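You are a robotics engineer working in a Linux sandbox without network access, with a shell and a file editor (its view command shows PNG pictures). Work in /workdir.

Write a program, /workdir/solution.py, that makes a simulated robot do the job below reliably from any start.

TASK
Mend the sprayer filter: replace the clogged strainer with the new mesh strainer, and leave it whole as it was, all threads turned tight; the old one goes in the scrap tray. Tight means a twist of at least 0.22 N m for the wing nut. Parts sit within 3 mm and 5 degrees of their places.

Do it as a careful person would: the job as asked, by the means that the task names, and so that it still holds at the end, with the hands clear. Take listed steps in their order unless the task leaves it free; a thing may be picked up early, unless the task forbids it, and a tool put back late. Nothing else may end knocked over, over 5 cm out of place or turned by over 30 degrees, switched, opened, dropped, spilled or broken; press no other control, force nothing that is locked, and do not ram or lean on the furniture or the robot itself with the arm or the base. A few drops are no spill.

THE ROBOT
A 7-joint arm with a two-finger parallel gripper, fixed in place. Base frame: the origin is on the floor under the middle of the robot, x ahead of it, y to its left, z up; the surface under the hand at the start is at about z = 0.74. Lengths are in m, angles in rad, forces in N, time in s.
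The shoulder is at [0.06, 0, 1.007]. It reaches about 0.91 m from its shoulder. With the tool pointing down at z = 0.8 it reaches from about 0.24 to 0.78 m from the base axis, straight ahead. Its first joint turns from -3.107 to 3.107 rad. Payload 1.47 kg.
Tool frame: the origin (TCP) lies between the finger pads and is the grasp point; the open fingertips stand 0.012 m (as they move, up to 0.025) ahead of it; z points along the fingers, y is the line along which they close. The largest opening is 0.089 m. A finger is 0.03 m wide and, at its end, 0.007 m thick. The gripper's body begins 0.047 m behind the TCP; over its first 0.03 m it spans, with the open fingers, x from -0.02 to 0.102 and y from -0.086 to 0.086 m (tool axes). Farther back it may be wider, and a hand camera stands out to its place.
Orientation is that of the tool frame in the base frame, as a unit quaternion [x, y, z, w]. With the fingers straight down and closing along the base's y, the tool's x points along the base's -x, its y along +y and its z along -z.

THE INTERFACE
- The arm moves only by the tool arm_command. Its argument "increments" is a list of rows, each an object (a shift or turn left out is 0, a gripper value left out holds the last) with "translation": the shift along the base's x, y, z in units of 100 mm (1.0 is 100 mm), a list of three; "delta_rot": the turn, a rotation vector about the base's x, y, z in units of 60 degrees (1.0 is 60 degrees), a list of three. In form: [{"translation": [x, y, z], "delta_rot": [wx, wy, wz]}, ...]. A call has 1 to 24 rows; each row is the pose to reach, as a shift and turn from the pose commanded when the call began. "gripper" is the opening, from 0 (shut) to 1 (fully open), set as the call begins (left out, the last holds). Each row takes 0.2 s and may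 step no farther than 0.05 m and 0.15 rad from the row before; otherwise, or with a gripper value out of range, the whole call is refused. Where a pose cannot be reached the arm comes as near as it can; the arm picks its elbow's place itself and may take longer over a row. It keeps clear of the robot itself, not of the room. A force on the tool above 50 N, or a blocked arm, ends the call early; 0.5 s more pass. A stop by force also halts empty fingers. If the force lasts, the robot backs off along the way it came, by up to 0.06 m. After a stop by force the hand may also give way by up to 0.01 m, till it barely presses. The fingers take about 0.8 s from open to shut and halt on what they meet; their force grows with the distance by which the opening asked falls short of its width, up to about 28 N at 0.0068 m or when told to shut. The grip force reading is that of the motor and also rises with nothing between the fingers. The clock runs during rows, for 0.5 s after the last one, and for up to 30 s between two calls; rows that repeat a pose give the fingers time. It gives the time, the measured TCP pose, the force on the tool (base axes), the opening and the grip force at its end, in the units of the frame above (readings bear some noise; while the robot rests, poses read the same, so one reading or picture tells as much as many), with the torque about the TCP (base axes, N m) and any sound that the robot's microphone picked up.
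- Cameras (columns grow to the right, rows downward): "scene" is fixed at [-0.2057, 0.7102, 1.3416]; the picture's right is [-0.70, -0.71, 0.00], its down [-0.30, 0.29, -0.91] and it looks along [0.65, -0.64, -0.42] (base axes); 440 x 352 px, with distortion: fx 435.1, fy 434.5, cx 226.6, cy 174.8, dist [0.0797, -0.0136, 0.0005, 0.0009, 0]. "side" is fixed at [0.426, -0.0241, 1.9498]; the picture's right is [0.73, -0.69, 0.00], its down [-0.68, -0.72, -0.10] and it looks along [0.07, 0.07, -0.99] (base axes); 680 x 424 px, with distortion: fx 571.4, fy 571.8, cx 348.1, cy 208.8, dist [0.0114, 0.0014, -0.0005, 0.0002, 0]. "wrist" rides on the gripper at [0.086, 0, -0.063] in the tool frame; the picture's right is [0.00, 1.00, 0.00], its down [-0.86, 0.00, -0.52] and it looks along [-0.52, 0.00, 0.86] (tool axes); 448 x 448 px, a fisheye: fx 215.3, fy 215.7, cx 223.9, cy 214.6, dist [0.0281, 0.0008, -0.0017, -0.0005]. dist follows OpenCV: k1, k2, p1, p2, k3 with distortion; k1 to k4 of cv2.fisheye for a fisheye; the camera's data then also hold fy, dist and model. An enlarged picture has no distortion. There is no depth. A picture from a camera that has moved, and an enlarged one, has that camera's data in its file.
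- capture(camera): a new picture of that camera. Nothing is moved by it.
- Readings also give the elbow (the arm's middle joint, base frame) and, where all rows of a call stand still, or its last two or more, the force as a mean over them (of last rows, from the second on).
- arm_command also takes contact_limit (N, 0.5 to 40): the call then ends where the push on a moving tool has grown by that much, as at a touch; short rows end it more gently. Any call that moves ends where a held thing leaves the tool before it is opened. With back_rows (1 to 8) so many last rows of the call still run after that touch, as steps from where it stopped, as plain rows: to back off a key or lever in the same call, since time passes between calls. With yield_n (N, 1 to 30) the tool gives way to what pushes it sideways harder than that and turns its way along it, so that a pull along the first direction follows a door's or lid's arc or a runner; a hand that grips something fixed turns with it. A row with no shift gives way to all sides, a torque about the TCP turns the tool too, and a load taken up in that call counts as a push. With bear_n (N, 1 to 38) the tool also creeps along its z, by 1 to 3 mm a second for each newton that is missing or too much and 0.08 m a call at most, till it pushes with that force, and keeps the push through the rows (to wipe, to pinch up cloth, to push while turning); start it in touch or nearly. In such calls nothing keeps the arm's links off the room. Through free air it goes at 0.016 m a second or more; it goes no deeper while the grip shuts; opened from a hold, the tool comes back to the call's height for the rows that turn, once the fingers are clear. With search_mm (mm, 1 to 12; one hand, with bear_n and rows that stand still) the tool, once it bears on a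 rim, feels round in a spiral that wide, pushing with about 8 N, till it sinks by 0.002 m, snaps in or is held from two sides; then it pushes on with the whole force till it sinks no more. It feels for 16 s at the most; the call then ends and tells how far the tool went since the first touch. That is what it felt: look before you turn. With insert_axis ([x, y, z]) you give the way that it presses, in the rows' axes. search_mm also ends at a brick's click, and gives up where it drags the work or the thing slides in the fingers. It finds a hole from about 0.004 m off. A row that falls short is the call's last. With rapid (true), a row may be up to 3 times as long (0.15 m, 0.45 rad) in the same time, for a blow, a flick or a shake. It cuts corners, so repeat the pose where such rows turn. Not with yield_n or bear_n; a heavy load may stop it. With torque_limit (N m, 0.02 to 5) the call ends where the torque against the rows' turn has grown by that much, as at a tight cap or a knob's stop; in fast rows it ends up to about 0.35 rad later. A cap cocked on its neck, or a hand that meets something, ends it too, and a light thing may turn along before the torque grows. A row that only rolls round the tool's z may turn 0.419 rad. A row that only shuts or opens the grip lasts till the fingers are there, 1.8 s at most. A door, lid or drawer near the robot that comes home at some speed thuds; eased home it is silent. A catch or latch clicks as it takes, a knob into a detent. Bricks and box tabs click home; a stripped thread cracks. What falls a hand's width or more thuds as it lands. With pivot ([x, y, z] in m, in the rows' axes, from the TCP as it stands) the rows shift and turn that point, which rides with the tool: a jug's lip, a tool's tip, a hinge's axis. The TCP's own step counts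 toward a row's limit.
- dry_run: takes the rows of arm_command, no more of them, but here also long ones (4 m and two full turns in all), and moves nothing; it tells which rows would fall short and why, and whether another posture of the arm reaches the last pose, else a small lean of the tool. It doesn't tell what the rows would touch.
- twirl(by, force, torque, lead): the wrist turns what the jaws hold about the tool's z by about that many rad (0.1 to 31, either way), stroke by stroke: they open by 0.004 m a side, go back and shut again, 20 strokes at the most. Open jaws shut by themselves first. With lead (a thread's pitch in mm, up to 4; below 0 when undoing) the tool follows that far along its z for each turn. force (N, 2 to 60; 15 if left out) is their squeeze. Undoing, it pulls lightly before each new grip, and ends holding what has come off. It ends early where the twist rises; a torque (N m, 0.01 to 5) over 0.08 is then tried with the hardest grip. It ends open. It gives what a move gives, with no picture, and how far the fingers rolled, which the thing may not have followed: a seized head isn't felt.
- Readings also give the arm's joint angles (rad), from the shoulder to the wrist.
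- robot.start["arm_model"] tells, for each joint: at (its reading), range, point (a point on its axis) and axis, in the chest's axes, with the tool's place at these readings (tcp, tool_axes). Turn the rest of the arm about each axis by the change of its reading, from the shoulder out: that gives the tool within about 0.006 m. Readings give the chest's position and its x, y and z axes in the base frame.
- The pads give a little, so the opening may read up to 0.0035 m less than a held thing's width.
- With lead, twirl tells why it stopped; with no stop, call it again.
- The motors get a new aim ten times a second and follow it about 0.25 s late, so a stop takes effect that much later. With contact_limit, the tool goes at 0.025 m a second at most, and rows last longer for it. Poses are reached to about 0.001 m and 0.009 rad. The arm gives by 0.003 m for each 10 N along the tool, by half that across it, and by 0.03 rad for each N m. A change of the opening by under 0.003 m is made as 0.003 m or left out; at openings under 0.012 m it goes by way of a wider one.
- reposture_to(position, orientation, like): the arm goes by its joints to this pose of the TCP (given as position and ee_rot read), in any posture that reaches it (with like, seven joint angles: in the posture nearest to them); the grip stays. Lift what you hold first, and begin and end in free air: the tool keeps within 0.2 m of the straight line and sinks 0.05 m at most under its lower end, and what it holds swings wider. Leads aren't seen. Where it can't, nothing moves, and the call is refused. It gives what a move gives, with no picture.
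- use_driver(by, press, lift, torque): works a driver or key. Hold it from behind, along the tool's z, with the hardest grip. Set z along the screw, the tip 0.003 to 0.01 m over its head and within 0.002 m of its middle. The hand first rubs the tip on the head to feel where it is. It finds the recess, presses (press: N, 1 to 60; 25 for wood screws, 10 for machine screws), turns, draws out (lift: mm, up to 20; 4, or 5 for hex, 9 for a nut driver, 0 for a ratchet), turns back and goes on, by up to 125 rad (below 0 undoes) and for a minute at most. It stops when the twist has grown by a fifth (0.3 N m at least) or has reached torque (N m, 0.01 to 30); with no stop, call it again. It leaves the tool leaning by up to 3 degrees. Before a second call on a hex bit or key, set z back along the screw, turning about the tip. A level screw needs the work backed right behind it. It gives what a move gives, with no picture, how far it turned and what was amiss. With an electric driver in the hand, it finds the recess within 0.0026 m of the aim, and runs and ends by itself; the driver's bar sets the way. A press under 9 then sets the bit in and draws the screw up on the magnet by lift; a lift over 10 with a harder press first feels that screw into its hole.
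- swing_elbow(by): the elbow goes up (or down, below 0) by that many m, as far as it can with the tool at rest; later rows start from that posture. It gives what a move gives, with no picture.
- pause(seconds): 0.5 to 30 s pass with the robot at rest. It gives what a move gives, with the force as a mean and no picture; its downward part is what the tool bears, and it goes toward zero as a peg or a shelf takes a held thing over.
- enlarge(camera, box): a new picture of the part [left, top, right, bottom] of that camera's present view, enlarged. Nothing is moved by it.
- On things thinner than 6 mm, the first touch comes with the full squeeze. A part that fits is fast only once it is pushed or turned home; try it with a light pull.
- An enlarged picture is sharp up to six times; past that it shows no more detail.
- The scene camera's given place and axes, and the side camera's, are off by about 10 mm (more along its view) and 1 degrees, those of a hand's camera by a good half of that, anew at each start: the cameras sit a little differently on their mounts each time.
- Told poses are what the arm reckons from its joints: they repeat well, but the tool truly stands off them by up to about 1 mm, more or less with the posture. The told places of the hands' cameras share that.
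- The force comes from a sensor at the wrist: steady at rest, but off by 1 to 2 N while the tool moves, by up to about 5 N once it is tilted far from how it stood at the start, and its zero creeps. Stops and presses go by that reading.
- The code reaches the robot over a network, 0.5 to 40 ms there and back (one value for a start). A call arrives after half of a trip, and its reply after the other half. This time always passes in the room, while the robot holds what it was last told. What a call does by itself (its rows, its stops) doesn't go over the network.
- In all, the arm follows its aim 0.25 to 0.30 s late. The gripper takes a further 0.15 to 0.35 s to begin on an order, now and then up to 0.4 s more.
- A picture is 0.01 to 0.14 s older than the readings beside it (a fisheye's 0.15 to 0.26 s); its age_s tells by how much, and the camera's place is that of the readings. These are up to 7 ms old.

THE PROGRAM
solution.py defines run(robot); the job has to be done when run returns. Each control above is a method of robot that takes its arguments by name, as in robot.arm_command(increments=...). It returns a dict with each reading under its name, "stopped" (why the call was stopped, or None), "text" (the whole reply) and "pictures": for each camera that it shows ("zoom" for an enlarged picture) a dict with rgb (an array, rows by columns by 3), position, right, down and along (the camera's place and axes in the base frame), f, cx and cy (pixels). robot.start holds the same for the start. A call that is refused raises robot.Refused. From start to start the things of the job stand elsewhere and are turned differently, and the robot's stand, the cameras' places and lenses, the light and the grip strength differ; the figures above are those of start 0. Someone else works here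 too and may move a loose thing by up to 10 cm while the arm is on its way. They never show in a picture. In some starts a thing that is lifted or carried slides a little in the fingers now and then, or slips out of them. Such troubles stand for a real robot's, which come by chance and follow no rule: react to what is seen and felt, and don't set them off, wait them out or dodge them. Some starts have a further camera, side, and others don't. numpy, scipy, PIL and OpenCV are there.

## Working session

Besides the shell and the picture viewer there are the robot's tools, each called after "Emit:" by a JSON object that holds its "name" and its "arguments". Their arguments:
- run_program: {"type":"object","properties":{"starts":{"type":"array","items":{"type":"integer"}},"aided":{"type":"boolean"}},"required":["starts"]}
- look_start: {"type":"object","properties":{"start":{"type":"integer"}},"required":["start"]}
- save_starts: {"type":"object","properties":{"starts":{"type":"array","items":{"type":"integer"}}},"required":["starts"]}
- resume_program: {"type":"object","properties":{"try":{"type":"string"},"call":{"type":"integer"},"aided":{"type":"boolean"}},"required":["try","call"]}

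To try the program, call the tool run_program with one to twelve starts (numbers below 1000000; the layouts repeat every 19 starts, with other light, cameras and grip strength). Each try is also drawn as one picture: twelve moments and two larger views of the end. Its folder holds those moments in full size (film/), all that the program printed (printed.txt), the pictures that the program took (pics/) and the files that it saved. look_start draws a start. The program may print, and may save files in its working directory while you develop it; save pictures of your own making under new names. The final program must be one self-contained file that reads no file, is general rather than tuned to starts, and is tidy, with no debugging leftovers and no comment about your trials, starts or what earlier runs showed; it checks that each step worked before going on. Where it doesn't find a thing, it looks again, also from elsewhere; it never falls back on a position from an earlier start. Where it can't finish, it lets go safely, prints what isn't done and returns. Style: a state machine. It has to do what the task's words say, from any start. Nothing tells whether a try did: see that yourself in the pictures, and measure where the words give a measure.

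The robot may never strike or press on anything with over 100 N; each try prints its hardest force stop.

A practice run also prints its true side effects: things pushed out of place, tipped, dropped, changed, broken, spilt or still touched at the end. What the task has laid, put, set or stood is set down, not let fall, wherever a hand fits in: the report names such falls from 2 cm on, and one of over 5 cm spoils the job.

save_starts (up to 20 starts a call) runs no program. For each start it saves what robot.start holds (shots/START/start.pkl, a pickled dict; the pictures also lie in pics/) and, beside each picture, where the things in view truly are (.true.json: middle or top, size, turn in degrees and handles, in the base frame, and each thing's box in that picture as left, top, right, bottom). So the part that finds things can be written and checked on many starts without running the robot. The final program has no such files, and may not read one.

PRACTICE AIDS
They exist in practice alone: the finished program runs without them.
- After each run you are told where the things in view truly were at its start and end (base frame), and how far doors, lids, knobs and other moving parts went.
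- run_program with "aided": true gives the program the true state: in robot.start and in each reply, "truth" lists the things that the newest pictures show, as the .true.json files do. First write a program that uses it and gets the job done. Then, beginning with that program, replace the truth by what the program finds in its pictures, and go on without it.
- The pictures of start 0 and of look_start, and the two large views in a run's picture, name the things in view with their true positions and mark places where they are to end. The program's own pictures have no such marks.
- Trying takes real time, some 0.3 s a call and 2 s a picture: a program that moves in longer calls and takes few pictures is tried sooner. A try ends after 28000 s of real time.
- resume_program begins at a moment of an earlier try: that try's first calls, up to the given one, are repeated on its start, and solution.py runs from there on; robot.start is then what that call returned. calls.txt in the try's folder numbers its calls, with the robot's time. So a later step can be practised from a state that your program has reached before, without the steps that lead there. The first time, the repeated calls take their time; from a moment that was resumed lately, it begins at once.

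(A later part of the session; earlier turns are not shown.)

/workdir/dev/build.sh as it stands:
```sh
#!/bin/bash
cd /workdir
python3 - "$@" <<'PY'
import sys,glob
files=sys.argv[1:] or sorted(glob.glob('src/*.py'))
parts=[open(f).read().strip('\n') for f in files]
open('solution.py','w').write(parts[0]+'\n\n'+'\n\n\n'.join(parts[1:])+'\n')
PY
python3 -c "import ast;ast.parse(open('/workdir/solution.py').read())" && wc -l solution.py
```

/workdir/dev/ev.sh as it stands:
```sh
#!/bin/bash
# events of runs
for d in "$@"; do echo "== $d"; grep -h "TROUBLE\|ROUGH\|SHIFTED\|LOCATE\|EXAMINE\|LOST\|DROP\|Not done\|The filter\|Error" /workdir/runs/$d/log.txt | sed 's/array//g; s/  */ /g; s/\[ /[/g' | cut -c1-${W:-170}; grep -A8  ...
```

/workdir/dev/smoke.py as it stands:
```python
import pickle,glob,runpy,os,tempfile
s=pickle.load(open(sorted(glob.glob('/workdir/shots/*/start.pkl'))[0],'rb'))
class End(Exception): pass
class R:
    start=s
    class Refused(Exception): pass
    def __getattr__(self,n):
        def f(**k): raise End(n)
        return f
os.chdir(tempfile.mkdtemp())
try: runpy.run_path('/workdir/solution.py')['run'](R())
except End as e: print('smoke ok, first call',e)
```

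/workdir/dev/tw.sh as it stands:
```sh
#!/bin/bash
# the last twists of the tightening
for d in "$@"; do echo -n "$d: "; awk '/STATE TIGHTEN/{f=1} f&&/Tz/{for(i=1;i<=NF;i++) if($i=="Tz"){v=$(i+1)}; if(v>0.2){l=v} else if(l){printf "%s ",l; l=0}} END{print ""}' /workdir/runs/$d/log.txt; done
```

Emit:
{"name": "run_program", "arguments": {"starts": [161,162,163,164,165,166,167,168,169,170,171,172]}}

```text
start 161: the program ran to its end; ended at 960 s after 577 calls; force stops 0; side effects: none; picture: runs/040_start161/film.png
truly, at the start (base frame, m): mesh strainer middle [0.653, 0.039, 0.778], turned -179.0 degrees; filter housing middle [0.57, 0.07, 0.84], turned -90.0 degrees; clamp bar middle [0.57, 0.07, 0.9], turned -90.0 degrees; wing nut middle [0.57, 0.118, 0.919], turned -90.0 degrees; wing nut middle [0.57, 0.022, 0.919], turned -90.0 degrees; scrap tray top [0.483, 0.307, 0.744], turned -67.0 degrees
truly, at the end (base frame, m): mesh strainer middle [0.57, 0.069, 0.832], turned 91.0 degrees; filter housing middle [0.57, 0.069, 0.84], turned -91.0 degrees; clamp bar middle [0.57, 0.069, 0.9], turned -90.0 degrees; wing nut middle [0.57, 0.118, 0.919], turned -89.0 degrees; wing nut middle [0.57, 0.022, 0.919], turned 88.0 degrees; clogged strainer middle [0.483, 0.307, 0.782], turned -152.0 degrees; scrap tray top [0.483, 0.307, 0.744], turned -67.0 degrees; scrap tray middle [0.483, 0.307, 0.76], turned -67.0 degrees
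The filter is mended.

start 162: the program ran to its end; ended at 969 s after 582 calls; force stops 0; side effects: none; picture: runs/040_start162/film.png
truly, at the start (base frame, m): mesh strainer middle [0.589, 0.367, 0.778], turned 90.0 degrees; filter housing middle [0.46, 0.488, 0.84], turned -45.0 degrees; clamp bar middle [0.46, 0.488, 0.9], turned -45.0 degrees; wing nut middle [0.426, 0.522, 0.919], turned -45.0 degrees; wing nut middle [0.493, 0.454, 0.919], turned -45.0 degrees; scrap tray top [0.261, 0.6, 0.744], turned -67.0 degrees
truly, at the end (base frame, m): mesh strainer middle [0.46, 0.488, 0.832], turned 45.0 degrees; filter housing middle [0.46, 0.488, 0.84], turned -45.0 degrees; clamp bar middle [0.459, 0.489, 0.9], turned -45.0 degrees; wing nut middle [0.426, 0.522, 0.919], turned -47.0 degrees; wing nut middle [0.493, 0.454, 0.919], turned -51.0 degrees; clogged strainer middle [0.26, 0.599, 0.782], turned -119.0 degrees; scrap tray top [0.261, 0.6, 0.744], turned -67.0 degrees; scrap tray middle [0.261, 0.6, 0.76], turned -67.0 degrees
The filter is mended.

start 163: the program ran to its end; ended at 960 s after 592 calls; force stops 0; side effects: none; picture: runs/040_start163/film.png
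truly, at the start (base frame, m): mesh strainer middle [0.481, 0.007, 0.778], turned 179.0 degrees; filter housing middle [0.47, 0.17, 0.84], turned -90.0 degrees; clamp bar middle [0.47, 0.17, 0.9], turned -90.0 degrees; wing nut middle [0.47, 0.218, 0.919], turned -90.0 degrees; wing nut middle [0.47, 0.122, 0.919], turned -90.0 degrees; scrap tray top [0.433, 0.499, 0.744], turned -114.0 degrees; peg block middle [0.46, -0.1, 0.758], turned -82.0 degrees
truly, at the end (base frame, m): mesh strainer middle [0.47, 0.169, 0.832], turned 88.0 degrees; filter housing middle [0.471, 0.17, 0.84], turned -90.0 degrees; clamp bar middle [0.47, 0.17, 0.9], turned -90.0 degrees; wing nut middle [0.47, 0.218, 0.919], turned -118.0 degrees; wing nut middle [0.47, 0.122, 0.919], turned -98.0 degrees; clogged strainer middle [0.433, 0.499, 0.782], turned -120.0 degrees; scrap tray top [0.433, 0.499, 0.744], turned -114.0 degrees; scrap tray middle [0.433, 0.499, 0.76], turned -114.0 degrees
The filter is mended.

start 164: the program ran to its end; ended at 1324 s after 775 calls; force stops 0; side effects: none; picture: runs/040_start164/film.png
truly, at the start (base frame, m): mesh strainer middle [0.659, 0.175, 0.778], turned 136.0 degrees; filter housing middle [0.389, 0.417, 0.84], turned -45.0 degrees; clamp bar middle [0.389, 0.417, 0.9], turned -45.0 degrees; wing nut middle [0.355, 0.451, 0.919], turned -45.0 degrees; wing nut middle [0.423, 0.383, 0.919], turned -45.0 degrees; scrap tray top [0.15, 0.557, 0.744], turned -11.0 degrees
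truly, at the end (base frame, m): mesh strainer middle [0.389, 0.417, 0.832], turned 0.0 degrees; filter housing middle [0.389, 0.416, 0.84], turned -42.0 degrees; clamp bar middle [0.39, 0.417, 0.9], turned -45.0 degrees; wing nut middle [0.355, 0.451, 0.919], turned -176.0 degrees; wing nut middle [0.423, 0.383, 0.919], turned -170.0 degrees; clogged strainer middle [0.15, 0.557, 0.782], turned -91.0 degrees; scrap tray top [0.15, 0.557, 0.744], turned -11.0 degrees; scrap tray middle [0.15, 0.557, 0.76], turned -11.0 degrees
The filter is mended.

start 165: the program ran to its end; ended at 1068 s after 651 calls; force stops 0; side effects: none; picture: runs/040_start165/film.png
truly, at the start (base frame, m): mesh strainer middle [0.367, 0.39, 0.778], turned 10.0 degrees; filter housing middle [0.354, 0.523, 0.84], turned -45.0 degrees; clamp bar middle [0.354, 0.523, 0.9], turned -45.0 degrees; wing nut middle [0.32, 0.557, 0.919], turned -45.0 degrees; wing nut middle [0.387, 0.489, 0.919], turned -45.0 degrees; scrap tray top [0.121, 0.612, 0.744], turned -18.0 degrees
truly, at the end (base frame, m): mesh strainer middle [0.354, 0.523, 0.832], turned -34.0 degrees; filter housing middle [0.354, 0.523, 0.84], turned -45.0 degrees; clamp bar middle [0.354, 0.524, 0.9], turned -45.0 degrees; wing nut middle [0.32, 0.557, 0.919], turned -44.0 degrees; wing nut middle [0.387, 0.489, 0.919], turned -50.0 degrees; clogged strainer middle [0.12, 0.613, 0.782], turned -90.0 degrees; scrap tray top [0.121, 0.612, 0.744], turned -18.0 degrees; scrap tray middle [0.121, 0.612, 0.76], turned -18.0 degrees
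The filter is mended.

start 166: the program ran to its end; ended at 1119 s after 647 calls; force stops 0; side effects: none; picture: runs/040_start166/film.png
truly, at the start (base frame, m): mesh strainer middle [0.439, -0.17, 0.778], turned -153.0 degrees; filter housing middle [0.52, 0.07, 0.84], turned -90.0 degrees; clamp bar middle [0.52, 0.07, 0.9], turned -90.0 degrees; wing nut middle [0.52, 0.118, 0.919], turned -90.0 degrees; wing nut middle [0.52, 0.022, 0.919], turned -90.0 degrees; scrap tray top [0.612, 0.338, 0.744], turned -68.0 degrees; peg block middle [0.51, -0.2, 0.758], turned -82.0 degrees
truly, at the end (base frame, m): mesh strainer middle [0.52, 0.07, 0.832], turned 117.0 degrees; filter housing middle [0.521, 0.07, 0.84], turned -85.0 degrees; clamp bar middle [0.52, 0.07, 0.9], turned -90.0 degrees; wing nut middle [0.52, 0.118, 0.919], turned -88.0 degrees; wing nut middle [0.52, 0.022, 0.919], turned -99.0 degrees; clogged strainer middle [0.612, 0.338, 0.782], turned -156.0 degrees; scrap tray top [0.612, 0.338, 0.744], turned -68.0 degrees; scrap tray middle [0.612, 0.338, 0.76], turned -68.0 degrees
The filter is mended.

start 167: the program ran to its end; ended at 1355 s after 772 calls; force stops 0; side effects: none; picture: runs/040_start167/film.png
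truly, at the start (base frame, m): mesh strainer middle [0.441, -0.128, 0.778], turned 132.0 degrees; filter housing middle [0.52, 0.12, 0.84], turned -90.0 degrees; clamp bar middle [0.52, 0.12, 0.9], turned -90.0 degrees; wing nut middle [0.52, 0.168, 0.919], turned -90.0 degrees; wing nut middle [0.52, 0.072, 0.919], turned -90.0 degrees; scrap tray top [0.521, 0.439, 0.744], turned -91.0 degrees
truly, at the end (base frame, m): mesh strainer middle [0.52, 0.119, 0.832], turned 42.0 degrees; filter housing middle [0.52, 0.119, 0.84], turned -92.0 degrees; clamp bar middle [0.52, 0.12, 0.9], turned -90.0 degrees; wing nut middle [0.52, 0.168, 0.919], turned 86.0 degrees; wing nut middle [0.52, 0.072, 0.919], turned -95.0 degrees; clogged strainer middle [0.521, 0.44, 0.782], turned -152.0 degrees; scrap tray top [0.521, 0.441, 0.744], turned -91.0 degrees; scrap tray middle [0.521, 0.441, 0.76], turned -91.0 degrees
The filter is mended.

start 168: the program ran to its end; ended at 992 s after 596 calls; force stops 0; side effects: none; picture: runs/040_start168/film.png
truly, at the start (base frame, m): mesh strainer middle [0.573, 0.311, 0.778], turned 68.0 degrees; filter housing middle [0.318, 0.559, 0.84], turned -45.0 degrees; clamp bar middle [0.318, 0.559, 0.9], turned -45.0 degrees; wing nut middle [0.284, 0.593, 0.919], turned -45.0 degrees; wing nut middle [0.352, 0.525, 0.919], turned -45.0 degrees; scrap tray top [0.092, 0.766, 0.744], turned -56.0 degrees
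truly, at the end (base frame, m): mesh strainer middle [0.318, 0.559, 0.832], turned 24.0 degrees; filter housing middle [0.318, 0.559, 0.84], turned -45.0 degrees; clamp bar middle [0.317, 0.558, 0.9], turned -45.0 degrees; wing nut middle [0.284, 0.593, 0.919], turned -55.0 degrees; wing nut middle [0.352, 0.525, 0.919], turned -42.0 degrees; clogged strainer middle [0.103, 0.708, 0.782], turned -89.0 degrees; scrap tray top [0.092, 0.766, 0.744], turned -56.0 degrees; scrap tray middle [0.092, 0.766, 0.76], turned -56.0 degrees
The filter is mended.

start 169: the program ran to its end; ended at 1227 s after 718 calls; force stops 0; side effects: none; picture: runs/040_start169/film.png
truly, at the start (base frame, m): mesh strainer middle [0.55, -0.117, 0.778], turned -140.0 degrees; filter housing middle [0.47, 0.02, 0.84], turned -90.0 degrees; clamp bar middle [0.47, 0.02, 0.9], turned -90.0 degrees; wing nut middle [0.47, 0.068, 0.919], turned -90.0 degrees; wing nut middle [0.47, -0.028, 0.919], turned -90.0 degrees; scrap tray top [0.565, 0.264, 0.744], turned -74.0 degrees
truly, at the end (base frame, m): mesh strainer middle [0.47, 0.021, 0.832], turned -163.0 degrees; filter housing middle [0.47, 0.02, 0.84], turned -90.0 degrees; clamp bar middle [0.47, 0.02, 0.9], turned -90.0 degrees; wing nut middle [0.47, 0.068, 0.919], turned -94.0 degrees; wing nut middle [0.47, -0.028, 0.919], turned 79.0 degrees; clogged strainer middle [0.565, 0.263, 0.782], turned -150.0 degrees; scrap tray top [0.565, 0.264, 0.744], turned -74.0 degrees; scrap tray middle [0.565, 0.264, 0.76], turned -74.0 degrees
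The filter is mended.

start 170: the program ran to its end; ended at 1034 s after 608 calls; force stops 0; side effects: none; picture: runs/040_start170/film.png
truly, at the start (base frame, m): mesh strainer middle [0.562, -0.143, 0.778], turned 7.0 degrees; filter housing middle [0.52, 0.02, 0.84], turned -90.0 degrees; clamp bar middle [0.52, 0.02, 0.9], turned -90.0 degrees; wing nut middle [0.52, 0.068, 0.919], turned -90.0 degrees; wing nut middle [0.52, -0.028, 0.919], turned -90.0 degrees; scrap tray top [0.507, 0.348, 0.744], turned -105.0 degrees; scrap tray middle [0.507, 0.348, 0.76], turned -105.0 degrees
truly, at the end (base frame, m): mesh strainer middle [0.52, 0.02, 0.832], turned -172.0 degrees; filter housing middle [0.52, 0.02, 0.84], turned -87.0 degrees; clamp bar middle [0.521, 0.02, 0.9], turned -90.0 degrees; wing nut middle [0.52, 0.068, 0.919], turned -93.0 degrees; wing nut middle [0.52, -0.028, 0.919], turned 84.0 degrees; clogged strainer middle [0.506, 0.347, 0.782], turned -136.0 degrees; scrap tray top [0.507, 0.348, 0.744], turned -105.0 degrees; scrap tray middle [0.507, 0.348, 0.76], turned -105.0 degrees
The filter is mended.

start 171: the program ran to its end; ended at 1014 s after 620 calls; force stops 0; side effects: none; picture: runs/040_start171/film.png
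truly, at the start (base frame, m): mesh strainer middle [0.397, -0.067, 0.778], turned -146.0 degrees; filter housing middle [0.52, 0.07, 0.84], turned -90.0 degrees; clamp bar middle [0.52, 0.07, 0.9], turned -90.0 degrees; wing nut middle [0.52, 0.118, 0.919], turned -90.0 degrees; wing nut middle [0.52, 0.022, 0.919], turned -90.0 degrees; scrap tray top [0.455, 0.378, 0.744], turned -85.0 degrees
truly, at the end (base frame, m): mesh strainer middle [0.521, 0.07, 0.832], turned 124.0 degrees; filter housing middle [0.52, 0.071, 0.84], turned -90.0 degrees; clamp bar middle [0.52, 0.071, 0.9], turned -90.0 degrees; wing nut middle [0.52, 0.118, 0.919], turned -116.0 degrees; wing nut middle [0.52, 0.022, 0.919], turned -106.0 degrees; clogged strainer middle [0.453, 0.377, 0.782], turned -150.0 degrees; scrap tray top [0.455, 0.378, 0.744], turned -85.0 degrees; scrap tray middle [0.455, 0.378, 0.76], turned -85.0 degrees
The filter is mended.

start 172: the program ran to its end; ended at 980 s after 586 calls; force stops 0; side effects: none; picture: runs/040_start172/film.png
truly, at the start (base frame, m): mesh strainer middle [0.547, 0.327, 0.778], turned 123.0 degrees; filter housing middle [0.46, 0.488, 0.84], turned -45.0 degrees; clamp bar middle [0.46, 0.488, 0.9], turned -45.0 degrees; wing nut middle [0.426, 0.522, 0.919], turned -45.0 degrees; wing nut middle [0.493, 0.454, 0.919], turned -45.0 degrees; scrap tray top [0.208, 0.623, 0.744], turned -80.0 degrees
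truly, at the end (base frame, m): mesh strainer middle [0.459, 0.488, 0.832], turned 78.0 degrees; filter housing middle [0.459, 0.489, 0.84], turned -45.0 degrees; clamp bar middle [0.46, 0.488, 0.9], turned -46.0 degrees; wing nut middle [0.426, 0.522, 0.919], turned -43.0 degrees; wing nut middle [0.493, 0.454, 0.919], turned 119.0 degrees; clogged strainer middle [0.209, 0.622, 0.782], turned -90.0 degrees; scrap tray top [0.208, 0.623, 0.744], turned -80.0 degrees; scrap tray middle [0.208, 0.623, 0.76], turned -80.0 degrees
The filter is mended.
```

```bash
cd /workdir && cp -r src dev/src_040; R=$(cd runs; ls -d 040_*); W=130 dev/ev.sh $R | grep -v "LOCATE\|EXAMINE\|mended"; dev/tw.sh $R; for d in runs/040_start*; do echo -n "$(basename $d): "; grep "STATE" $d/log.txt | awk '{n=$NF; sub("#","",n); if(prev ~ /^FIT/) printf "%s=%d ", substr(prevname,1,4), n-pn; prev=$2; prevname=$3; pn=n} END{print ""}'; done; for s in 164 167 169; do grep "STATE" runs/040_start$s/log.txt | tr '\n' ';' | sed 's/STATE //g; s/ strainer//g; s/wing //g; s/clamp //g' | cut -c40-; echo; done
```

```text
== 040_start161
== 040_start162
== 040_start163
== 040_start164
 TROUBLE PARK Slipped wing nut #115
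 TROUBLE PARK Slipped wing nut #208
 SHIFTED stopper #335
 GRASP wing nut ROUGH (144.4 349.1 766.2 y44.2 t0.0) span 45 off 0 room 12
 SHIFTED wing nut #504
 SIGHT wing nut loose (237.6 362.9 740.1 y30.3 t0.0) d(tool) [-2.6 -1.1 -0. ] q 0.20 0.20 LOST
 TROUBLE PICK Surprise wing nut #517
 TROUBLE FIT Slipped wing nut #547
 GRASP wing nut ROUGH (163.4 442.7 766.2 y64.3 t0.0) span 32 off 10 room 6
 GRASP wing nut ROUGH (162.6 442.8 766.2 y63.7 t0.0) span 31 off 10 room 6
 SIGHT wing nut loose (225.4 342.1 758.1 y45.1 t90.0) d(tool) [1.8 -1.3 2.1] q 0.11 0.15 LOST
 TROUBLE PICK Surprise wing nut #588
== 040_start165
 SHIFTED clamp bar #218
 SHIFTED clamp bar #372
 TROUBLE FIT Slipped clamp bar #389
== 040_start166
 SHIFTED housing #225
 TROUBLE FIT Slipped housing #340
== 040_start167
 SHIFTED housing #229
 SIGHT clamp bar loose (651.8 234.8 740.0 y-60.0 t0.0) d(tool) [-1. 0.1 0. ] q 0.01 0.01 LOST
 TROUBLE PICK Surprise clamp bar #363
 TROUBLE PARK Slipped clamp bar #392
 TROUBLE FIT Slipped wing nut #549
 GRASP wing nut ROUGH (530.0 321.3 766.1 y-85.9 t0.0) span 38 off 10 room 6
 GRASP wing nut ROUGH (530.6 321.3 766.1 y-84.2 t0.0) span 37 off 10 room 6
 SHIFTED wing nut #581
 SIGHT wing nut loose (357.8 339.7 753.9 y79.0 t117.0) d(tool) [-1.3 1.5 -1.3] q 0.22 0.30 LOST
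 TROUBLE PICK Surprise wing nut #593
== 040_start168
== 040_start169
 TROUBLE PARK Slipped stopper #245
 SHIFTED housing #350
 SIGHT clamp bar loose (368.7 -153.9 741.0 y-179.9 t0.0) d(tool) [3.2 5. -0. ] q 0.04 0.03 LOST
 TROUBLE PICK Surprise clamp bar #386
 GRASP clamp bar ROUGH (411.9 -174.6 767.8 y-12.8 t0.0) span 58 off 33 room 6
 GRASP clamp bar ROUGH (411.7 -175.8 767.8 y-12.7 t0.0) span 58 off 33 room 6
 SIGHT clamp bar loose (404.3 -153.9 741.0 y-165.5 t0.0) d(tool) [1. -0.2 -0.1] q 0.19 0.17 LOST
 TROUBLE PICK Surprise clamp bar #426
 SHIFTED clamp bar #458
 SHIFTED wing nut #502
== 040_start170
 SHIFTED housing #231
 SHIFTED clogged strainer #269
 SIGHT clamp bar loose (400.6 170.0 740.1 y-90.2 t0.0) d(tool) [-1.7 -0.4 -0. ] q 0.01 0.01 LOST
 TROUBLE PICK Surprise clamp bar #368
== 040_start171
 SIGHT clamp bar loose (363.8 75.6 739.9 y-119.7 t0.0) d(tool) [-1.2 3.6 0. ] q 0.02 0.02 LOST
 TROUBLE PICK Surprise clamp bar #361
== 040_start172
 SHIFTED clamp bar #205
040_start161: 0.25 0.42 0.4 0.22 0.46 
040_start162: 0.38 0.43 0.5 
040_start163: 0.36 0.22 0.37 0.43 
040_start164: 0.39 0.24 0.38 0.47 
040_start165: 0.42 0.41 0.44 
040_start166: 0.38 0.39 0.4 
040_start167: 0.42 0.43 0.46 
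040_start168: 0.44 0.43 0.52 
040_start169: 0.21 0.39 0.41 0.44 
040_start170: 0.38 0.52 0.51 
040_start171: 0.4 0.45 0.38 
040_start172: 0.38 0.43 0.54 
040_start161: mesh=15 stop=21 hous=15 clam=14 wing=8 wing=8 
040_start162: mesh=15 stop=25 hous=15 clam=14 wing=8 wing=8 
040_start163: mesh=15 stop=25 hous=14 clam=14 wing=8 wing=12 
040_start164: mesh=15 stop=4 stop=24 hous=18 clam=14 wing=9 wing=1 wing=8 
040_start165: mesh=15 stop=25 hous=15 clam=1 clam=14 wing=8 wing=8 
040_start166: mesh=15 stop=25 hous=1 hous=15 clam=14 wing=8 wing=8 
040_start167: mesh=15 stop=25 hous=15 clam=14 wing=8 wing=1 wing=8 
040_start168: mesh=15 stop=25 hous=16 clam=17 wing=8 wing=8 
040_start169: mesh=16 stop=16 hous=4 hous=15 clam=14 wing=4 wing=8 wing=8 
040_start170: mesh=15 stop=25 hous=15 clam=14 wing=8 wing=7 
040_start171: mesh=15 stop=25 hous=15 clam=14 wing=8 wing=7 
040_start172: mesh=17 stop=25 hous=15 clam=14 wing=9 wing=8 
REW nut #40;PARK nut #114;RECOVER nut #115;SEEK nut #116;UNSCREW nut #134;PARK nut #207;RECOVER nut #208;SEEK nut #209;PICK bar #227;PARK bar #235;PICK housing #243;PARK housing #251;PICK stopper #259;PARK stopper #267;PICK clogged #275;SCRAP clogged #283;PICK mesh #294;FIT mesh #305;PICK stopper #320;FIT stopper #331;FIT stopper #335;PICK housing #359;FIT housing #369;PICK bar #387;FIT bar #397;PICK nut #411;FIT nut #422;RUN_DOWN nut #431;PICK nut #477;PARK nut #487;PICK nut #494;PARK nut #504;PICK nut #512;SEEK nut #517;PICK nut #536;FIT nut #546;RECOVER nut #547;SEEK nut #548;PICK nut #566;PARK nut #576;PICK nut #583;SEEK nut #588;PICK nut #608;PARK nut #619;PICK nut #626;PARK nut #636;PICK nut #646;FIT nut #657;RUN_DOWN nut #665;TIGHTEN nut #712;INSPECT nut #771;

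REW nut #40;PARK nut #116;UNSCREW nut #124;PARK nut #197;PICK bar #205;PARK bar #213;PICK housing #221;PARK housing #229;PICK stopper #237;PARK stopper #245;PICK clogged #253;SCRAP clogged #261;PICK mesh #272;FIT mesh #283;PICK stopper #298;FIT stopper #309;PICK housing #334;FIT housing #343;PICK bar #358;SEEK bar #363;PICK bar #381;PARK bar #391;RECOVER bar #392;SEEK bar #393;PICK bar #449;FIT bar #459;PICK nut #473;FIT nut #483;RUN_DOWN nut #491;PICK nut #537;FIT nut #548;RECOVER nut #549;SEEK nut #550;PICK nut #570;PARK nut #581;PICK nut #588;SEEK nut #593;PICK nut #612;PARK nut #622;PICK nut #630;FIT nut #641;RUN_DOWN nut #649;TIGHTEN nut #694;INSPECT nut #768;

REW nut #40;PARK nut #108;UNSCREW nut #116;PARK nut #195;PICK bar #203;PARK bar #211;PICK housing #219;PARK housing #227;PICK stopper #235;PARK stopper #243;RECOVER stopper #245;SEEK stopper #246;PICK clogged #265;SCRAP clogged #273;PICK mesh #284;FIT mesh #294;PICK stopper #310;FIT stopper #321;PICK housing #337;FIT housing #346;PARK housing #350;PICK housing #358;FIT housing #367;PICK bar #382;SEEK bar #386;PICK bar #405;PARK bar #415;PICK bar #422;SEEK bar #426;PICK bar #445;PARK bar #455;PARK bar #458;PICK bar #465;FIT bar #474;PICK nut #488;FIT nut #498;PARK nut #502;PICK nut #510;FIT nut #519;RUN_DOWN nut #527;PICK nut #573;FIT nut #584;RUN_DOWN nut #592;TIGHTEN nut #638;INSPECT nut #714;
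```

```bash
cd /workdir && dev/build.sh && python3 dev/smoke.py && awk 'length>120' solution.py; grep -c "log\b\|LOG\|truth" solution.py; grep -n "log" solution.py | head; tail -8 solution.py; md5sum solution.py
```

```text
2044 solution.py
smoke ok, first call reposture_to
3
1:"""Mends the sprayer filter: takes it apart, scraps the clogged strainer, fits the new one, closes it.
400:        """Red against green, blue against green, and brightness, all as logarithms."""
401:        red, green, blue = np.log(cv2.GaussianBlur(self.rgb, (0, 0), 0.9) + 6).transpose(2, 0, 1)
585:    mask = cv2.morphologyEx(view.colours[colour].astype(np.uint8), cv2.MORPH_CLOSE, np.ones((3, 3), np.uint8))
753:CLOGGED_STRAINER = PartKind("clogged strainer", OLD_STRAINER, "beige", [(0, 0, 73), (0, 0, 38)], 900, 0, (0, 90),
2022:        undone = [] if scene.scrapped else ["the clogged strainer is not in the tray"]
            arm.shift((self.scene.level - arm.aim.p[2]) * UP, 0.005, contact_limit=4)
        arm.grip(arm.width + 0.014)
        arm.shift(max(TABLE + LOOKING_HEIGHT - arm.aim.p[2], 0) * UP)
        return State.DONE


def run(robot):
    Job(robot).run()
aaf58d0e0ff6f2e94b511621e805bd49  solution.py
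```

Emit:
{"name": "run_program", "arguments": {"starts": [2000,2001,2002,2003,2004,2005,2006,2007,2008,2009,2010,2011]}}

```text
start 2000: the program ran to its end; ended at 982 s after 576 calls; force stops 0; side effects: none; picture: runs/041_start2000/film.png
truly, at the start (base frame, m): mesh strainer middle [0.432, -0.174, 0.778], turned 53.0 degrees; filter housing middle [0.52, 0.02, 0.84], turned -90.0 degrees; clamp bar middle [0.52, 0.02, 0.9], turned -90.0 degrees; wing nut middle [0.52, 0.068, 0.919], turned -90.0 degrees; wing nut middle [0.52, -0.028, 0.919], turned -90.0 degrees; scrap tray top [0.407, 0.269, 0.744], turned -117.0 degrees
truly, at the end (base frame, m): mesh strainer middle [0.52, 0.02, 0.832], turned -37.0 degrees; filter housing middle [0.521, 0.02, 0.84], turned -90.0 degrees; clamp bar middle [0.52, 0.021, 0.9], turned -90.0 degrees; wing nut middle [0.52, 0.068, 0.919], turned -89.0 degrees; wing nut middle [0.52, -0.028, 0.919], turned -94.0 degrees; clogged strainer middle [0.407, 0.269, 0.782], turned -149.0 degrees; scrap tray top [0.407, 0.269, 0.744], turned -117.0 degrees; scrap tray middle [0.407, 0.269, 0.76], turned -117.0 degrees
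The filter is mended.

start 2001: the program ran to its end; ended at 595 s after 357 calls; force stops 0; side effects: none; picture: runs/041_start2001/film.png
truly, at the start (base frame, m): mesh strainer middle [0.285, 0.45, 0.778], turned 75.0 degrees; filter housing middle [0.389, 0.488, 0.84], turned -45.0 degrees; clamp bar middle [0.389, 0.488, 0.9], turned -45.0 degrees; wing nut middle [0.355, 0.522, 0.919], turned -45.0 degrees; wing nut middle [0.423, 0.454, 0.919], turned -45.0 degrees; scrap tray top [0.152, 0.698, 0.744], turned -65.0 degrees
truly, at the end (base frame, m): mesh strainer middle [0.388, 0.488, 0.832], turned 30.0 degrees; strainer stopper middle [0.389, 0.488, 0.875], turned -45.0 degrees; filter housing middle [0.6, 0.47, 0.766], turned 53.0 degrees; clamp bar middle [0.323, 0.332, 0.746], turned -30.0 degrees; wing nut middle [0.217, 0.582, 0.749], turned 33.0 degrees; wing nut middle [0.431, 0.296, 0.753], turned -119.0 degrees; clogged strainer middle [0.15, 0.703, 0.782], turned -92.0 degrees; scrap tray top [0.149, 0.703, 0.744], turned -64.0 degrees; peg block middle [0.573, 0.29, 0.758], turned -37.0 degrees; scrap tray middle [0.149, 0.703, 0.76], turned -64.0 degrees; leaflet middle [0.779, 0.48, 0.873], turned -59.0 degrees
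Not done, because the hand cannot get at the housing: the housing is not in its place; the clamp bar is not in its place; the wing nut is not in its place; the wing nut is not in its place; the wing nuts are not tightened.

start 2002: the program ran to its end; ended at 1114 s after 656 calls; force stops 0; side effects: none; picture: runs/041_start2002/film.png
truly, at the start (base frame, m): mesh strainer middle [0.587, -0.263, 0.778], turned 5.0 degrees; filter housing middle [0.52, 0.07, 0.84], turned -90.0 degrees; clamp bar middle [0.52, 0.07, 0.9], turned -90.0 degrees; wing nut middle [0.52, 0.118, 0.919], turned -90.0 degrees; wing nut middle [0.52, 0.022, 0.919], turned -90.0 degrees; scrap tray top [0.589, 0.343, 0.744], turned -85.0 degrees; peg block middle [0.51, -0.2, 0.758], turned -82.0 degrees
truly, at the end (base frame, m): mesh strainer middle [0.52, 0.069, 0.832], turned 158.0 degrees; filter housing middle [0.519, 0.071, 0.84], turned -90.0 degrees; clamp bar middle [0.52, 0.07, 0.9], turned -90.0 degrees; wing nut middle [0.52, 0.118, 0.919], turned -119.0 degrees; wing nut middle [0.52, 0.022, 0.919], turned -101.0 degrees; clogged strainer middle [0.588, 0.343, 0.782], turned -150.0 degrees; scrap tray top [0.589, 0.343, 0.744], turned -85.0 degrees; scrap tray middle [0.589, 0.343, 0.76], turned -85.0 degrees
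The filter is mended.

start 2003: the program ran to its end; ended at 967 s after 579 calls; force stops 0; side effects: none; picture: runs/041_start2003/film.png
truly, at the start (base frame, m): mesh strainer middle [0.459, -0.068, 0.778], turned 145.0 degrees; filter housing middle [0.52, 0.07, 0.84], turned -90.0 degrees; clamp bar middle [0.52, 0.07, 0.9], turned -90.0 degrees; wing nut middle [0.52, 0.118, 0.919], turned -90.0 degrees; wing nut middle [0.52, 0.022, 0.919], turned -90.0 degrees; scrap tray top [0.628, 0.371, 0.744], turned -107.0 degrees
truly, at the end (base frame, m): mesh strainer middle [0.52, 0.07, 0.832], turned 55.0 degrees; filter housing middle [0.52, 0.069, 0.84], turned -90.0 degrees; clamp bar middle [0.519, 0.069, 0.9], turned -90.0 degrees; wing nut middle [0.52, 0.118, 0.919], turned -91.0 degrees; wing nut middle [0.52, 0.022, 0.919], turned -97.0 degrees; clogged strainer middle [0.628, 0.371, 0.782], turned -150.0 degrees; scrap tray top [0.628, 0.371, 0.744], turned -107.0 degrees; scrap tray middle [0.628, 0.371, 0.76], turned -107.0 degrees
The filter is mended.

start 2004: the program ran to its end; ended at 966 s after 594 calls; force stops 0; side effects: none; picture: runs/041_start2004/film.png
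truly, at the start (base frame, m): mesh strainer middle [0.653, 0.039, 0.778], turned -179.0 degrees; filter housing middle [0.57, 0.07, 0.84], turned -90.0 degrees; clamp bar middle [0.57, 0.07, 0.9], turned -90.0 degrees; wing nut middle [0.57, 0.118, 0.919], turned -90.0 degrees; wing nut middle [0.57, 0.022, 0.919], turned -90.0 degrees; scrap tray top [0.483, 0.307, 0.744], turned -67.0 degrees
truly, at the end (base frame, m): mesh strainer middle [0.57, 0.07, 0.832], turned 92.0 degrees; filter housing middle [0.571, 0.071, 0.84], turned -90.0 degrees; clamp bar middle [0.57, 0.069, 0.9], turned -90.0 degrees; wing nut middle [0.57, 0.118, 0.919], turned -88.0 degrees; wing nut middle [0.57, 0.022, 0.919], turned 82.0 degrees; clogged strainer middle [0.482, 0.308, 0.782], turned -145.0 degrees; scrap tray top [0.483, 0.307, 0.744], turned -67.0 degrees; scrap tray middle [0.483, 0.307, 0.76], turned -67.0 degrees
The filter is mended.

start 2005: the program ran to its end; ended at 990 s after 600 calls; force stops 0; side effects: none; picture: runs/041_start2005/film.png
truly, at the start (base frame, m): mesh strainer middle [0.589, 0.367, 0.778], turned 90.0 degrees; filter housing middle [0.46, 0.488, 0.84], turned -45.0 degrees; clamp bar middle [0.46, 0.488, 0.9], turned -45.0 degrees; wing nut middle [0.426, 0.522, 0.919], turned -45.0 degrees; wing nut middle [0.494, 0.454, 0.919], turned -45.0 degrees; scrap tray top [0.261, 0.6, 0.744], turned -67.0 degrees
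truly, at the end (base frame, m): mesh strainer middle [0.46, 0.487, 0.832], turned 45.0 degrees; filter housing middle [0.46, 0.488, 0.84], turned -43.0 degrees; clamp bar middle [0.46, 0.488, 0.9], turned -44.0 degrees; wing nut middle [0.426, 0.522, 0.919], turned 115.0 degrees; wing nut middle [0.494, 0.454, 0.919], turned 158.0 degrees; clogged strainer middle [0.261, 0.599, 0.782], turned -122.0 degrees; scrap tray top [0.261, 0.6, 0.744], turned -67.0 degrees; scrap tray middle [0.261, 0.6, 0.76], turned -67.0 degrees
The filter is mended.

start 2006: the program ran to its end; ended at 981 s after 591 calls; force stops 0; side effects: none; picture: runs/041_start2006/film.png
truly, at the start (base frame, m): mesh strainer middle [0.481, 0.007, 0.778], turned 179.0 degrees; filter housing middle [0.47, 0.17, 0.84], turned -90.0 degrees; clamp bar middle [0.47, 0.17, 0.9], turned -90.0 degrees; wing nut middle [0.47, 0.218, 0.919], turned -90.0 degrees; wing nut middle [0.47, 0.122, 0.919], turned -90.0 degrees; scrap tray top [0.433, 0.499, 0.744], turned -114.0 degrees; scrap tray middle [0.433, 0.499, 0.76], turned -114.0 degrees
truly, at the end (base frame, m): mesh strainer middle [0.469, 0.17, 0.832], turned 88.0 degrees; filter housing middle [0.47, 0.17, 0.84], turned -90.0 degrees; clamp bar middle [0.47, 0.17, 0.9], turned -90.0 degrees; wing nut middle [0.47, 0.218, 0.919], turned -101.0 degrees; wing nut middle [0.47, 0.122, 0.919], turned -83.0 degrees; clogged strainer middle [0.434, 0.499, 0.782], turned -120.0 degrees; scrap tray top [0.433, 0.499, 0.744], turned -114.0 degrees; scrap tray middle [0.433, 0.499, 0.76], turned -114.0 degrees
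The filter is mended.

start 2007: the program ran to its end; ended at 1040 s after 639 calls; force stops 0; side effects: none; picture: runs/041_start2007/film.png
truly, at the start (base frame, m): mesh strainer middle [0.659, 0.175, 0.778], turned 136.0 degrees; filter housing middle [0.389, 0.417, 0.84], turned -45.0 degrees; clamp bar middle [0.389, 0.417, 0.9], turned -45.0 degrees; wing nut middle [0.355, 0.451, 0.919], turned -45.0 degrees; wing nut middle [0.423, 0.383, 0.919], turned -45.0 degrees; scrap tray top [0.15, 0.557, 0.744], turned -11.0 degrees
truly, at the end (base frame, m): mesh strainer middle [0.389, 0.417, 0.832], turned 46.0 degrees; filter housing middle [0.389, 0.418, 0.84], turned -45.0 degrees; clamp bar middle [0.39, 0.418, 0.9], turned -45.0 degrees; wing nut middle [0.355, 0.451, 0.919], turned 178.0 degrees; wing nut middle [0.423, 0.383, 0.918], turned -4.0 degrees; clogged strainer middle [0.151, 0.556, 0.782], turned -86.0 degrees; scrap tray top [0.15, 0.557, 0.744], turned -11.0 degrees; scrap tray middle [0.15, 0.557, 0.76], turned -11.0 degrees
The filter is mended.

start 2008: the program ran to its end; ended at 1037 s after 614 calls; force stops 0; side effects: none; picture: runs/041_start2008/film.png
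truly, at the start (base frame, m): mesh strainer middle [0.367, 0.39, 0.778], turned 10.0 degrees; filter housing middle [0.353, 0.523, 0.84], turned -45.0 degrees; clamp bar middle [0.353, 0.523, 0.9], turned -45.0 degrees; wing nut middle [0.32, 0.557, 0.919], turned -45.0 degrees; wing nut middle [0.387, 0.489, 0.919], turned -45.0 degrees; scrap tray top [0.121, 0.612, 0.744], turned -18.0 degrees
truly, at the end (base frame, m): mesh strainer middle [0.354, 0.523, 0.832], turned -34.0 degrees; filter housing middle [0.353, 0.523, 0.84], turned -45.0 degrees; clamp bar middle [0.353, 0.523, 0.9], turned -45.0 degrees; wing nut middle [0.32, 0.557, 0.919], turned -73.0 degrees; wing nut middle [0.387, 0.489, 0.919], turned -54.0 degrees; clogged strainer middle [0.122, 0.612, 0.782], turned -90.0 degrees; scrap tray top [0.121, 0.612, 0.744], turned -18.0 degrees; scrap tray middle [0.121, 0.612, 0.76], turned -18.0 degrees
The filter is mended.

start 2009: the program ran to its end; ended at 979 s after 569 calls; force stops 0; side effects: none; picture: runs/041_start2009/film.png
truly, at the start (base frame, m): mesh strainer middle [0.439, -0.17, 0.778], turned -153.0 degrees; filter housing middle [0.52, 0.07, 0.84], turned -90.0 degrees; clamp bar middle [0.52, 0.07, 0.9], turned -90.0 degrees; wing nut middle [0.52, 0.118, 0.919], turned -90.0 degrees; wing nut middle [0.52, 0.022, 0.919], turned -90.0 degrees; scrap tray top [0.612, 0.338, 0.744], turned -68.0 degrees
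truly, at the end (base frame, m): mesh strainer middle [0.52, 0.069, 0.832], turned 117.0 degrees; filter housing middle [0.52, 0.07, 0.84], turned -90.0 degrees; clamp bar middle [0.521, 0.069, 0.9], turned -90.0 degrees; wing nut middle [0.52, 0.118, 0.919], turned -41.0 degrees; wing nut middle [0.52, 0.022, 0.919], turned 143.0 degrees; clogged strainer middle [0.611, 0.337, 0.782], turned -147.0 degrees; scrap tray top [0.612, 0.338, 0.744], turned -68.0 degrees; scrap tray middle [0.612, 0.338, 0.76], turned -68.0 degrees
The filter is mended.

start 2010: the program ran to its end; ended at 984 s after 581 calls; force stops 0; side effects: none; picture: runs/041_start2010/film.png
truly, at the start (base frame, m): mesh strainer middle [0.441, -0.128, 0.778], turned 132.0 degrees; filter housing middle [0.52, 0.12, 0.84], turned -90.0 degrees; clamp bar middle [0.52, 0.12, 0.9], turned -90.0 degrees; wing nut middle [0.52, 0.168, 0.919], turned -90.0 degrees; wing nut middle [0.52, 0.072, 0.919], turned -90.0 degrees; scrap tray top [0.521, 0.44, 0.744], turned -91.0 degrees
truly, at the end (base frame, m): mesh strainer middle [0.52, 0.121, 0.832], turned 42.0 degrees; filter housing middle [0.52, 0.12, 0.84], turned -90.0 degrees; clamp bar middle [0.52, 0.119, 0.9], turned -90.0 degrees; wing nut middle [0.52, 0.168, 0.919], turned -90.0 degrees; wing nut middle [0.52, 0.072, 0.919], turned -94.0 degrees; clogged strainer middle [0.521, 0.439, 0.782], turned -151.0 degrees; scrap tray top [0.521, 0.44, 0.744], turned -91.0 degrees; scrap tray middle [0.521, 0.44, 0.76], turned -91.0 degrees
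The filter is mended.

start 2011: the program ran to its end; ended at 998 s after 602 calls; force stops 0; side effects: none; picture: runs/041_start2011/film.png
truly, at the start (base frame, m): mesh strainer middle [0.573, 0.311, 0.778], turned 68.0 degrees; filter housing middle [0.318, 0.559, 0.84], turned -45.0 degrees; clamp bar middle [0.318, 0.559, 0.9], turned -45.0 degrees; wing nut middle [0.284, 0.593, 0.919], turned -45.0 degrees; wing nut middle [0.352, 0.525, 0.919], turned -45.0 degrees; scrap tray top [0.092, 0.766, 0.744], turned -56.0 degrees
truly, at the end (base frame, m): mesh strainer middle [0.318, 0.558, 0.832], turned 24.0 degrees; filter housing middle [0.318, 0.559, 0.84], turned -45.0 degrees; clamp bar middle [0.318, 0.559, 0.9], turned -45.0 degrees; wing nut middle [0.284, 0.593, 0.919], turned 107.0 degrees; wing nut middle [0.352, 0.525, 0.919], turned -55.0 degrees; clogged strainer middle [0.096, 0.703, 0.782], turned -90.0 degrees; scrap tray top [0.092, 0.766, 0.744], turned -56.0 degrees; scrap tray middle [0.092, 0.766, 0.76], turned -56.0 degrees
The filter is mended.
```

View /workdir/runs/041_start2001/film.png

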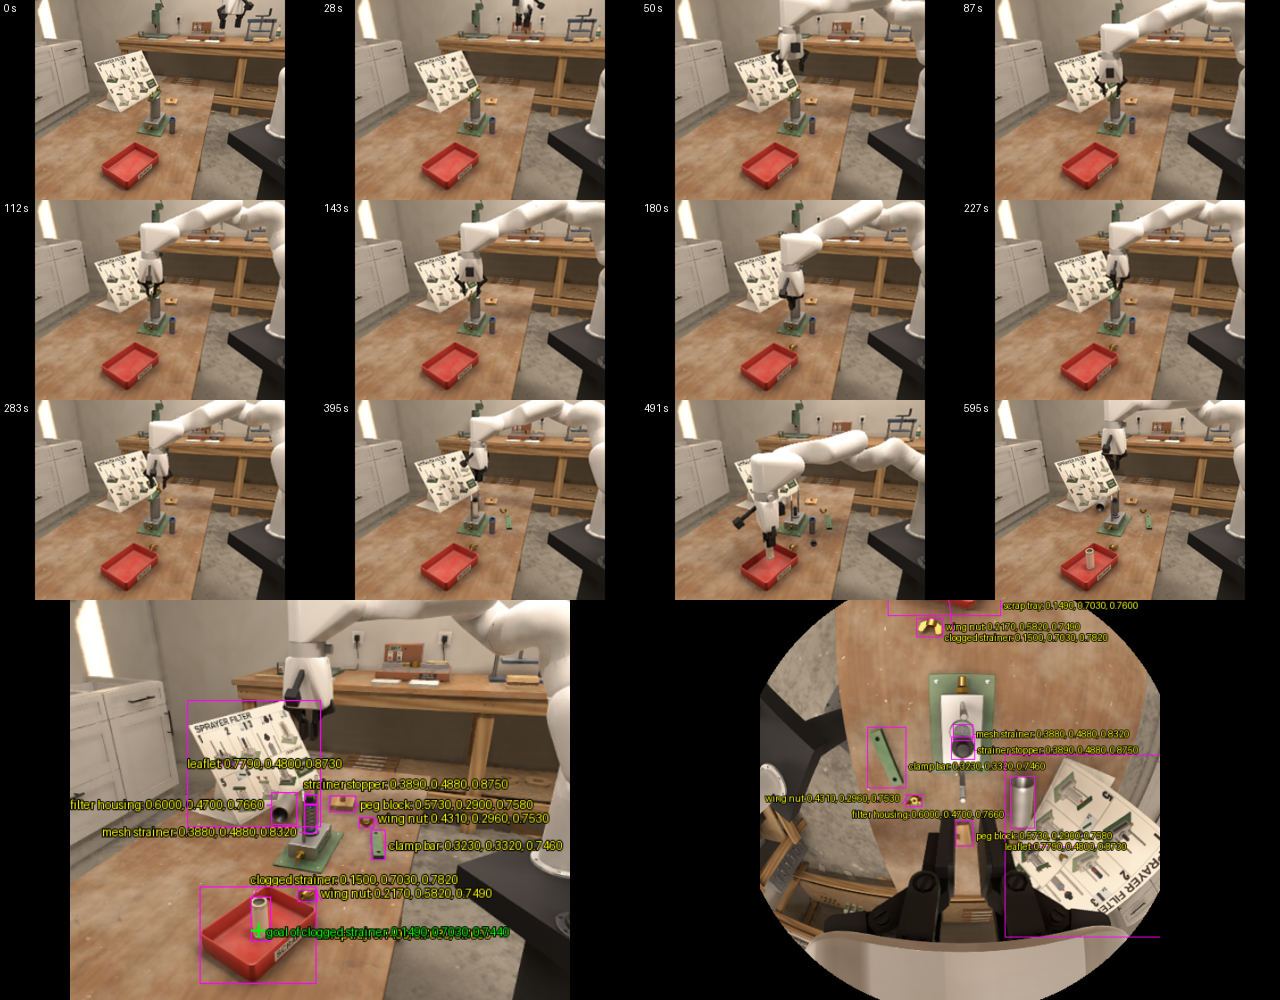

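```bash
cd /workdir && cp solution.py dev/final_041.py; awk '{printf "%s:%s:%s ", $1,$2,substr($4,1,3)}' runs/041_start2001/calls.txt | cut -c2400-; echo; ls runs/041_start2001/pics | grep -v json | tr '\n' ' ' | cut -c1-1500
```

```text
:arm 185:297.6:arm 186:298.3:arm 187:299.1:arm 188:300.4:arm 189:302.6:arm 190:303.9:arm 191:306.1:arm 192:306.8:arm 193:307.6:arm 194:308.9:arm 195:311.1:arm 196:312.9:arm 197:315.1:arm 198:315.8:arm 199:316.6:arm 200:317.9:arm 201:320.1:arm 202:321.4:arm 203:323.6:arm 204:324.3:arm 205:325.4:arm 206:326.4:pau 207:326.5:enl 208:331.6:arm 209:337.2:arm 210:338.2:pau 211:338.2:enl 212:340.8:arm 213:342.4:arm 214:343.7:arm 215:345.0:arm 216:349.8:arm 217:350.8:pau 218:350.8:enl 219:353.0:arm 220:354.4:arm 221:355.9:arm 222:356.9:pau 223:356.9:enl 224:361.0:arm 225:367.8:arm 226:368.8:pau 227:368.8:enl 228:371.1:arm 229:372.8:arm 230:374.0:arm 231:375.1:arm 232:379.3:arm 233:380.3:pau 234:380.3:enl 235:383.7:arm 236:385.6:arm 237:389.4:arm 238:390.4:pau 239:390.4:enl 240:393.7:arm 241:395.2:arm 242:396.0:arm 243:399.5:arm 244:400.5:pau 245:400.6:cap 246:404.5:arm 247:405.5:pau 248:405.5:cap 249:409.5:arm 250:410.5:pau 251:410.5:cap 252:413.6:arm 253:414.6:pau 254:414.6:enl 255:418.8:arm 256:419.8:pau 257:419.8:enl 258:423.7:arm 259:424.7:pau 260:424.7:enl 261:428.5:arm 262:429.5:pau 263:429.5:enl 264:431.9:arm 265:433.3:arm 266:435.6:arm 267:436.6:pau 268:436.6:enl 269:440.9:arm 270:448.8:arm 271:449.8:pau 272:449.8:enl 273:452.1:arm 274:454.0:arm 275:455.3:arm 276:456.4:arm 277:460.8:arm 278:461.8:pau 279:461.8:enl 280:464.5:arm 281:466.1:arm 282:469.7:arm 283:470.7:pau 284:470.7:enl 285:473.4:arm 286:481.4:arm 287:482.4:pau 288:482.4:enl 289:490.9:arm 290:491.9:pau 291:492.0:enl 292:494.4:arm 293:496.4:arm 294:497.7:arm 295:499.1:arm 296:502.8:arm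 297:504.6:arm 298:505.6:pau 299:505.6:enl 300:506.4:arm 301:509.0:arm 302:510.7:arm 303:511.8:arm 304:512.8:pau 305:512.9:enl 306:517.8:arm 307:519.1:arm 308:520.1:pau 309:520.1:enl 310:521.0:arm 311:525.2:arm 312:526.2:pau 313:531.0:arm 314:533.0:arm 315:534.1:arm 316:535.5:arm 317:536.8:arm 318:538.1:arm 319:540.2:arm 320:541.1:arm 321:546.4:arm 322:548.4:arm 323:552.6:arm 324:553.7:pau 325:553.7:enl 326:554.5:arm 327:556.9:arm 328:558.2:arm 329:559.4:arm 330:560.4:pau 331:560.4:enl 332:565.4:arm 333:566.8:arm 334:567.8:pau 335:567.8:enl 336:568.7:arm 337:571.6:arm 338:572.6:pau 339:574.5:arm 340:575.2:arm 341:576.2:pau 342:577.5:arm 343:578.3:arm 344:579.3:pau 345:580.0:arm 346:581.4:arm 347:582.5:arm 348:583.9:arm 349:585.0:arm 350:586.7:arm 351:588.1:arm 352:588.8:arm 353:589.6:arm 354:591.5:arm 355:592.3:arm 356:593.5:arm 357:594.8:arm 

000_scene.png 000_side.png 000_wrist.png 006_wrist.png 010_wrist.png 013_wrist.png 017_wrist.png 020_wrist.png 024_wrist.png 029_zoom.png 034_zoom.png 038_zoom.png 043_zoom.png 054_zoom.png 065_zoom.png 139_zoom.png 145_wrist.png 149_wrist.png 152_wrist.png 156_zoom.png 159_zoom.png 162_zoom.png 167_zoom.png 177_zoom.png 243_zoom.png 248_zoom.png 255_zoom.png 261_zoom.png 265_zoom.png 273_zoom.png 278_zoom.png 285_wrist.png 288_wrist.png 291_wrist.png 294_zoom.png 298_zoom.png 301_zoom.png 304_zoom.png 309_zoom.png 314_zoom.png 321_zoom.png 327_zoom.png 331_zoom.png 335_zoom.png 343_zoom.png 349_zoom.png 354_zoom.png 371_zoom.png 377_zoom.png 381_zoom.png 
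```

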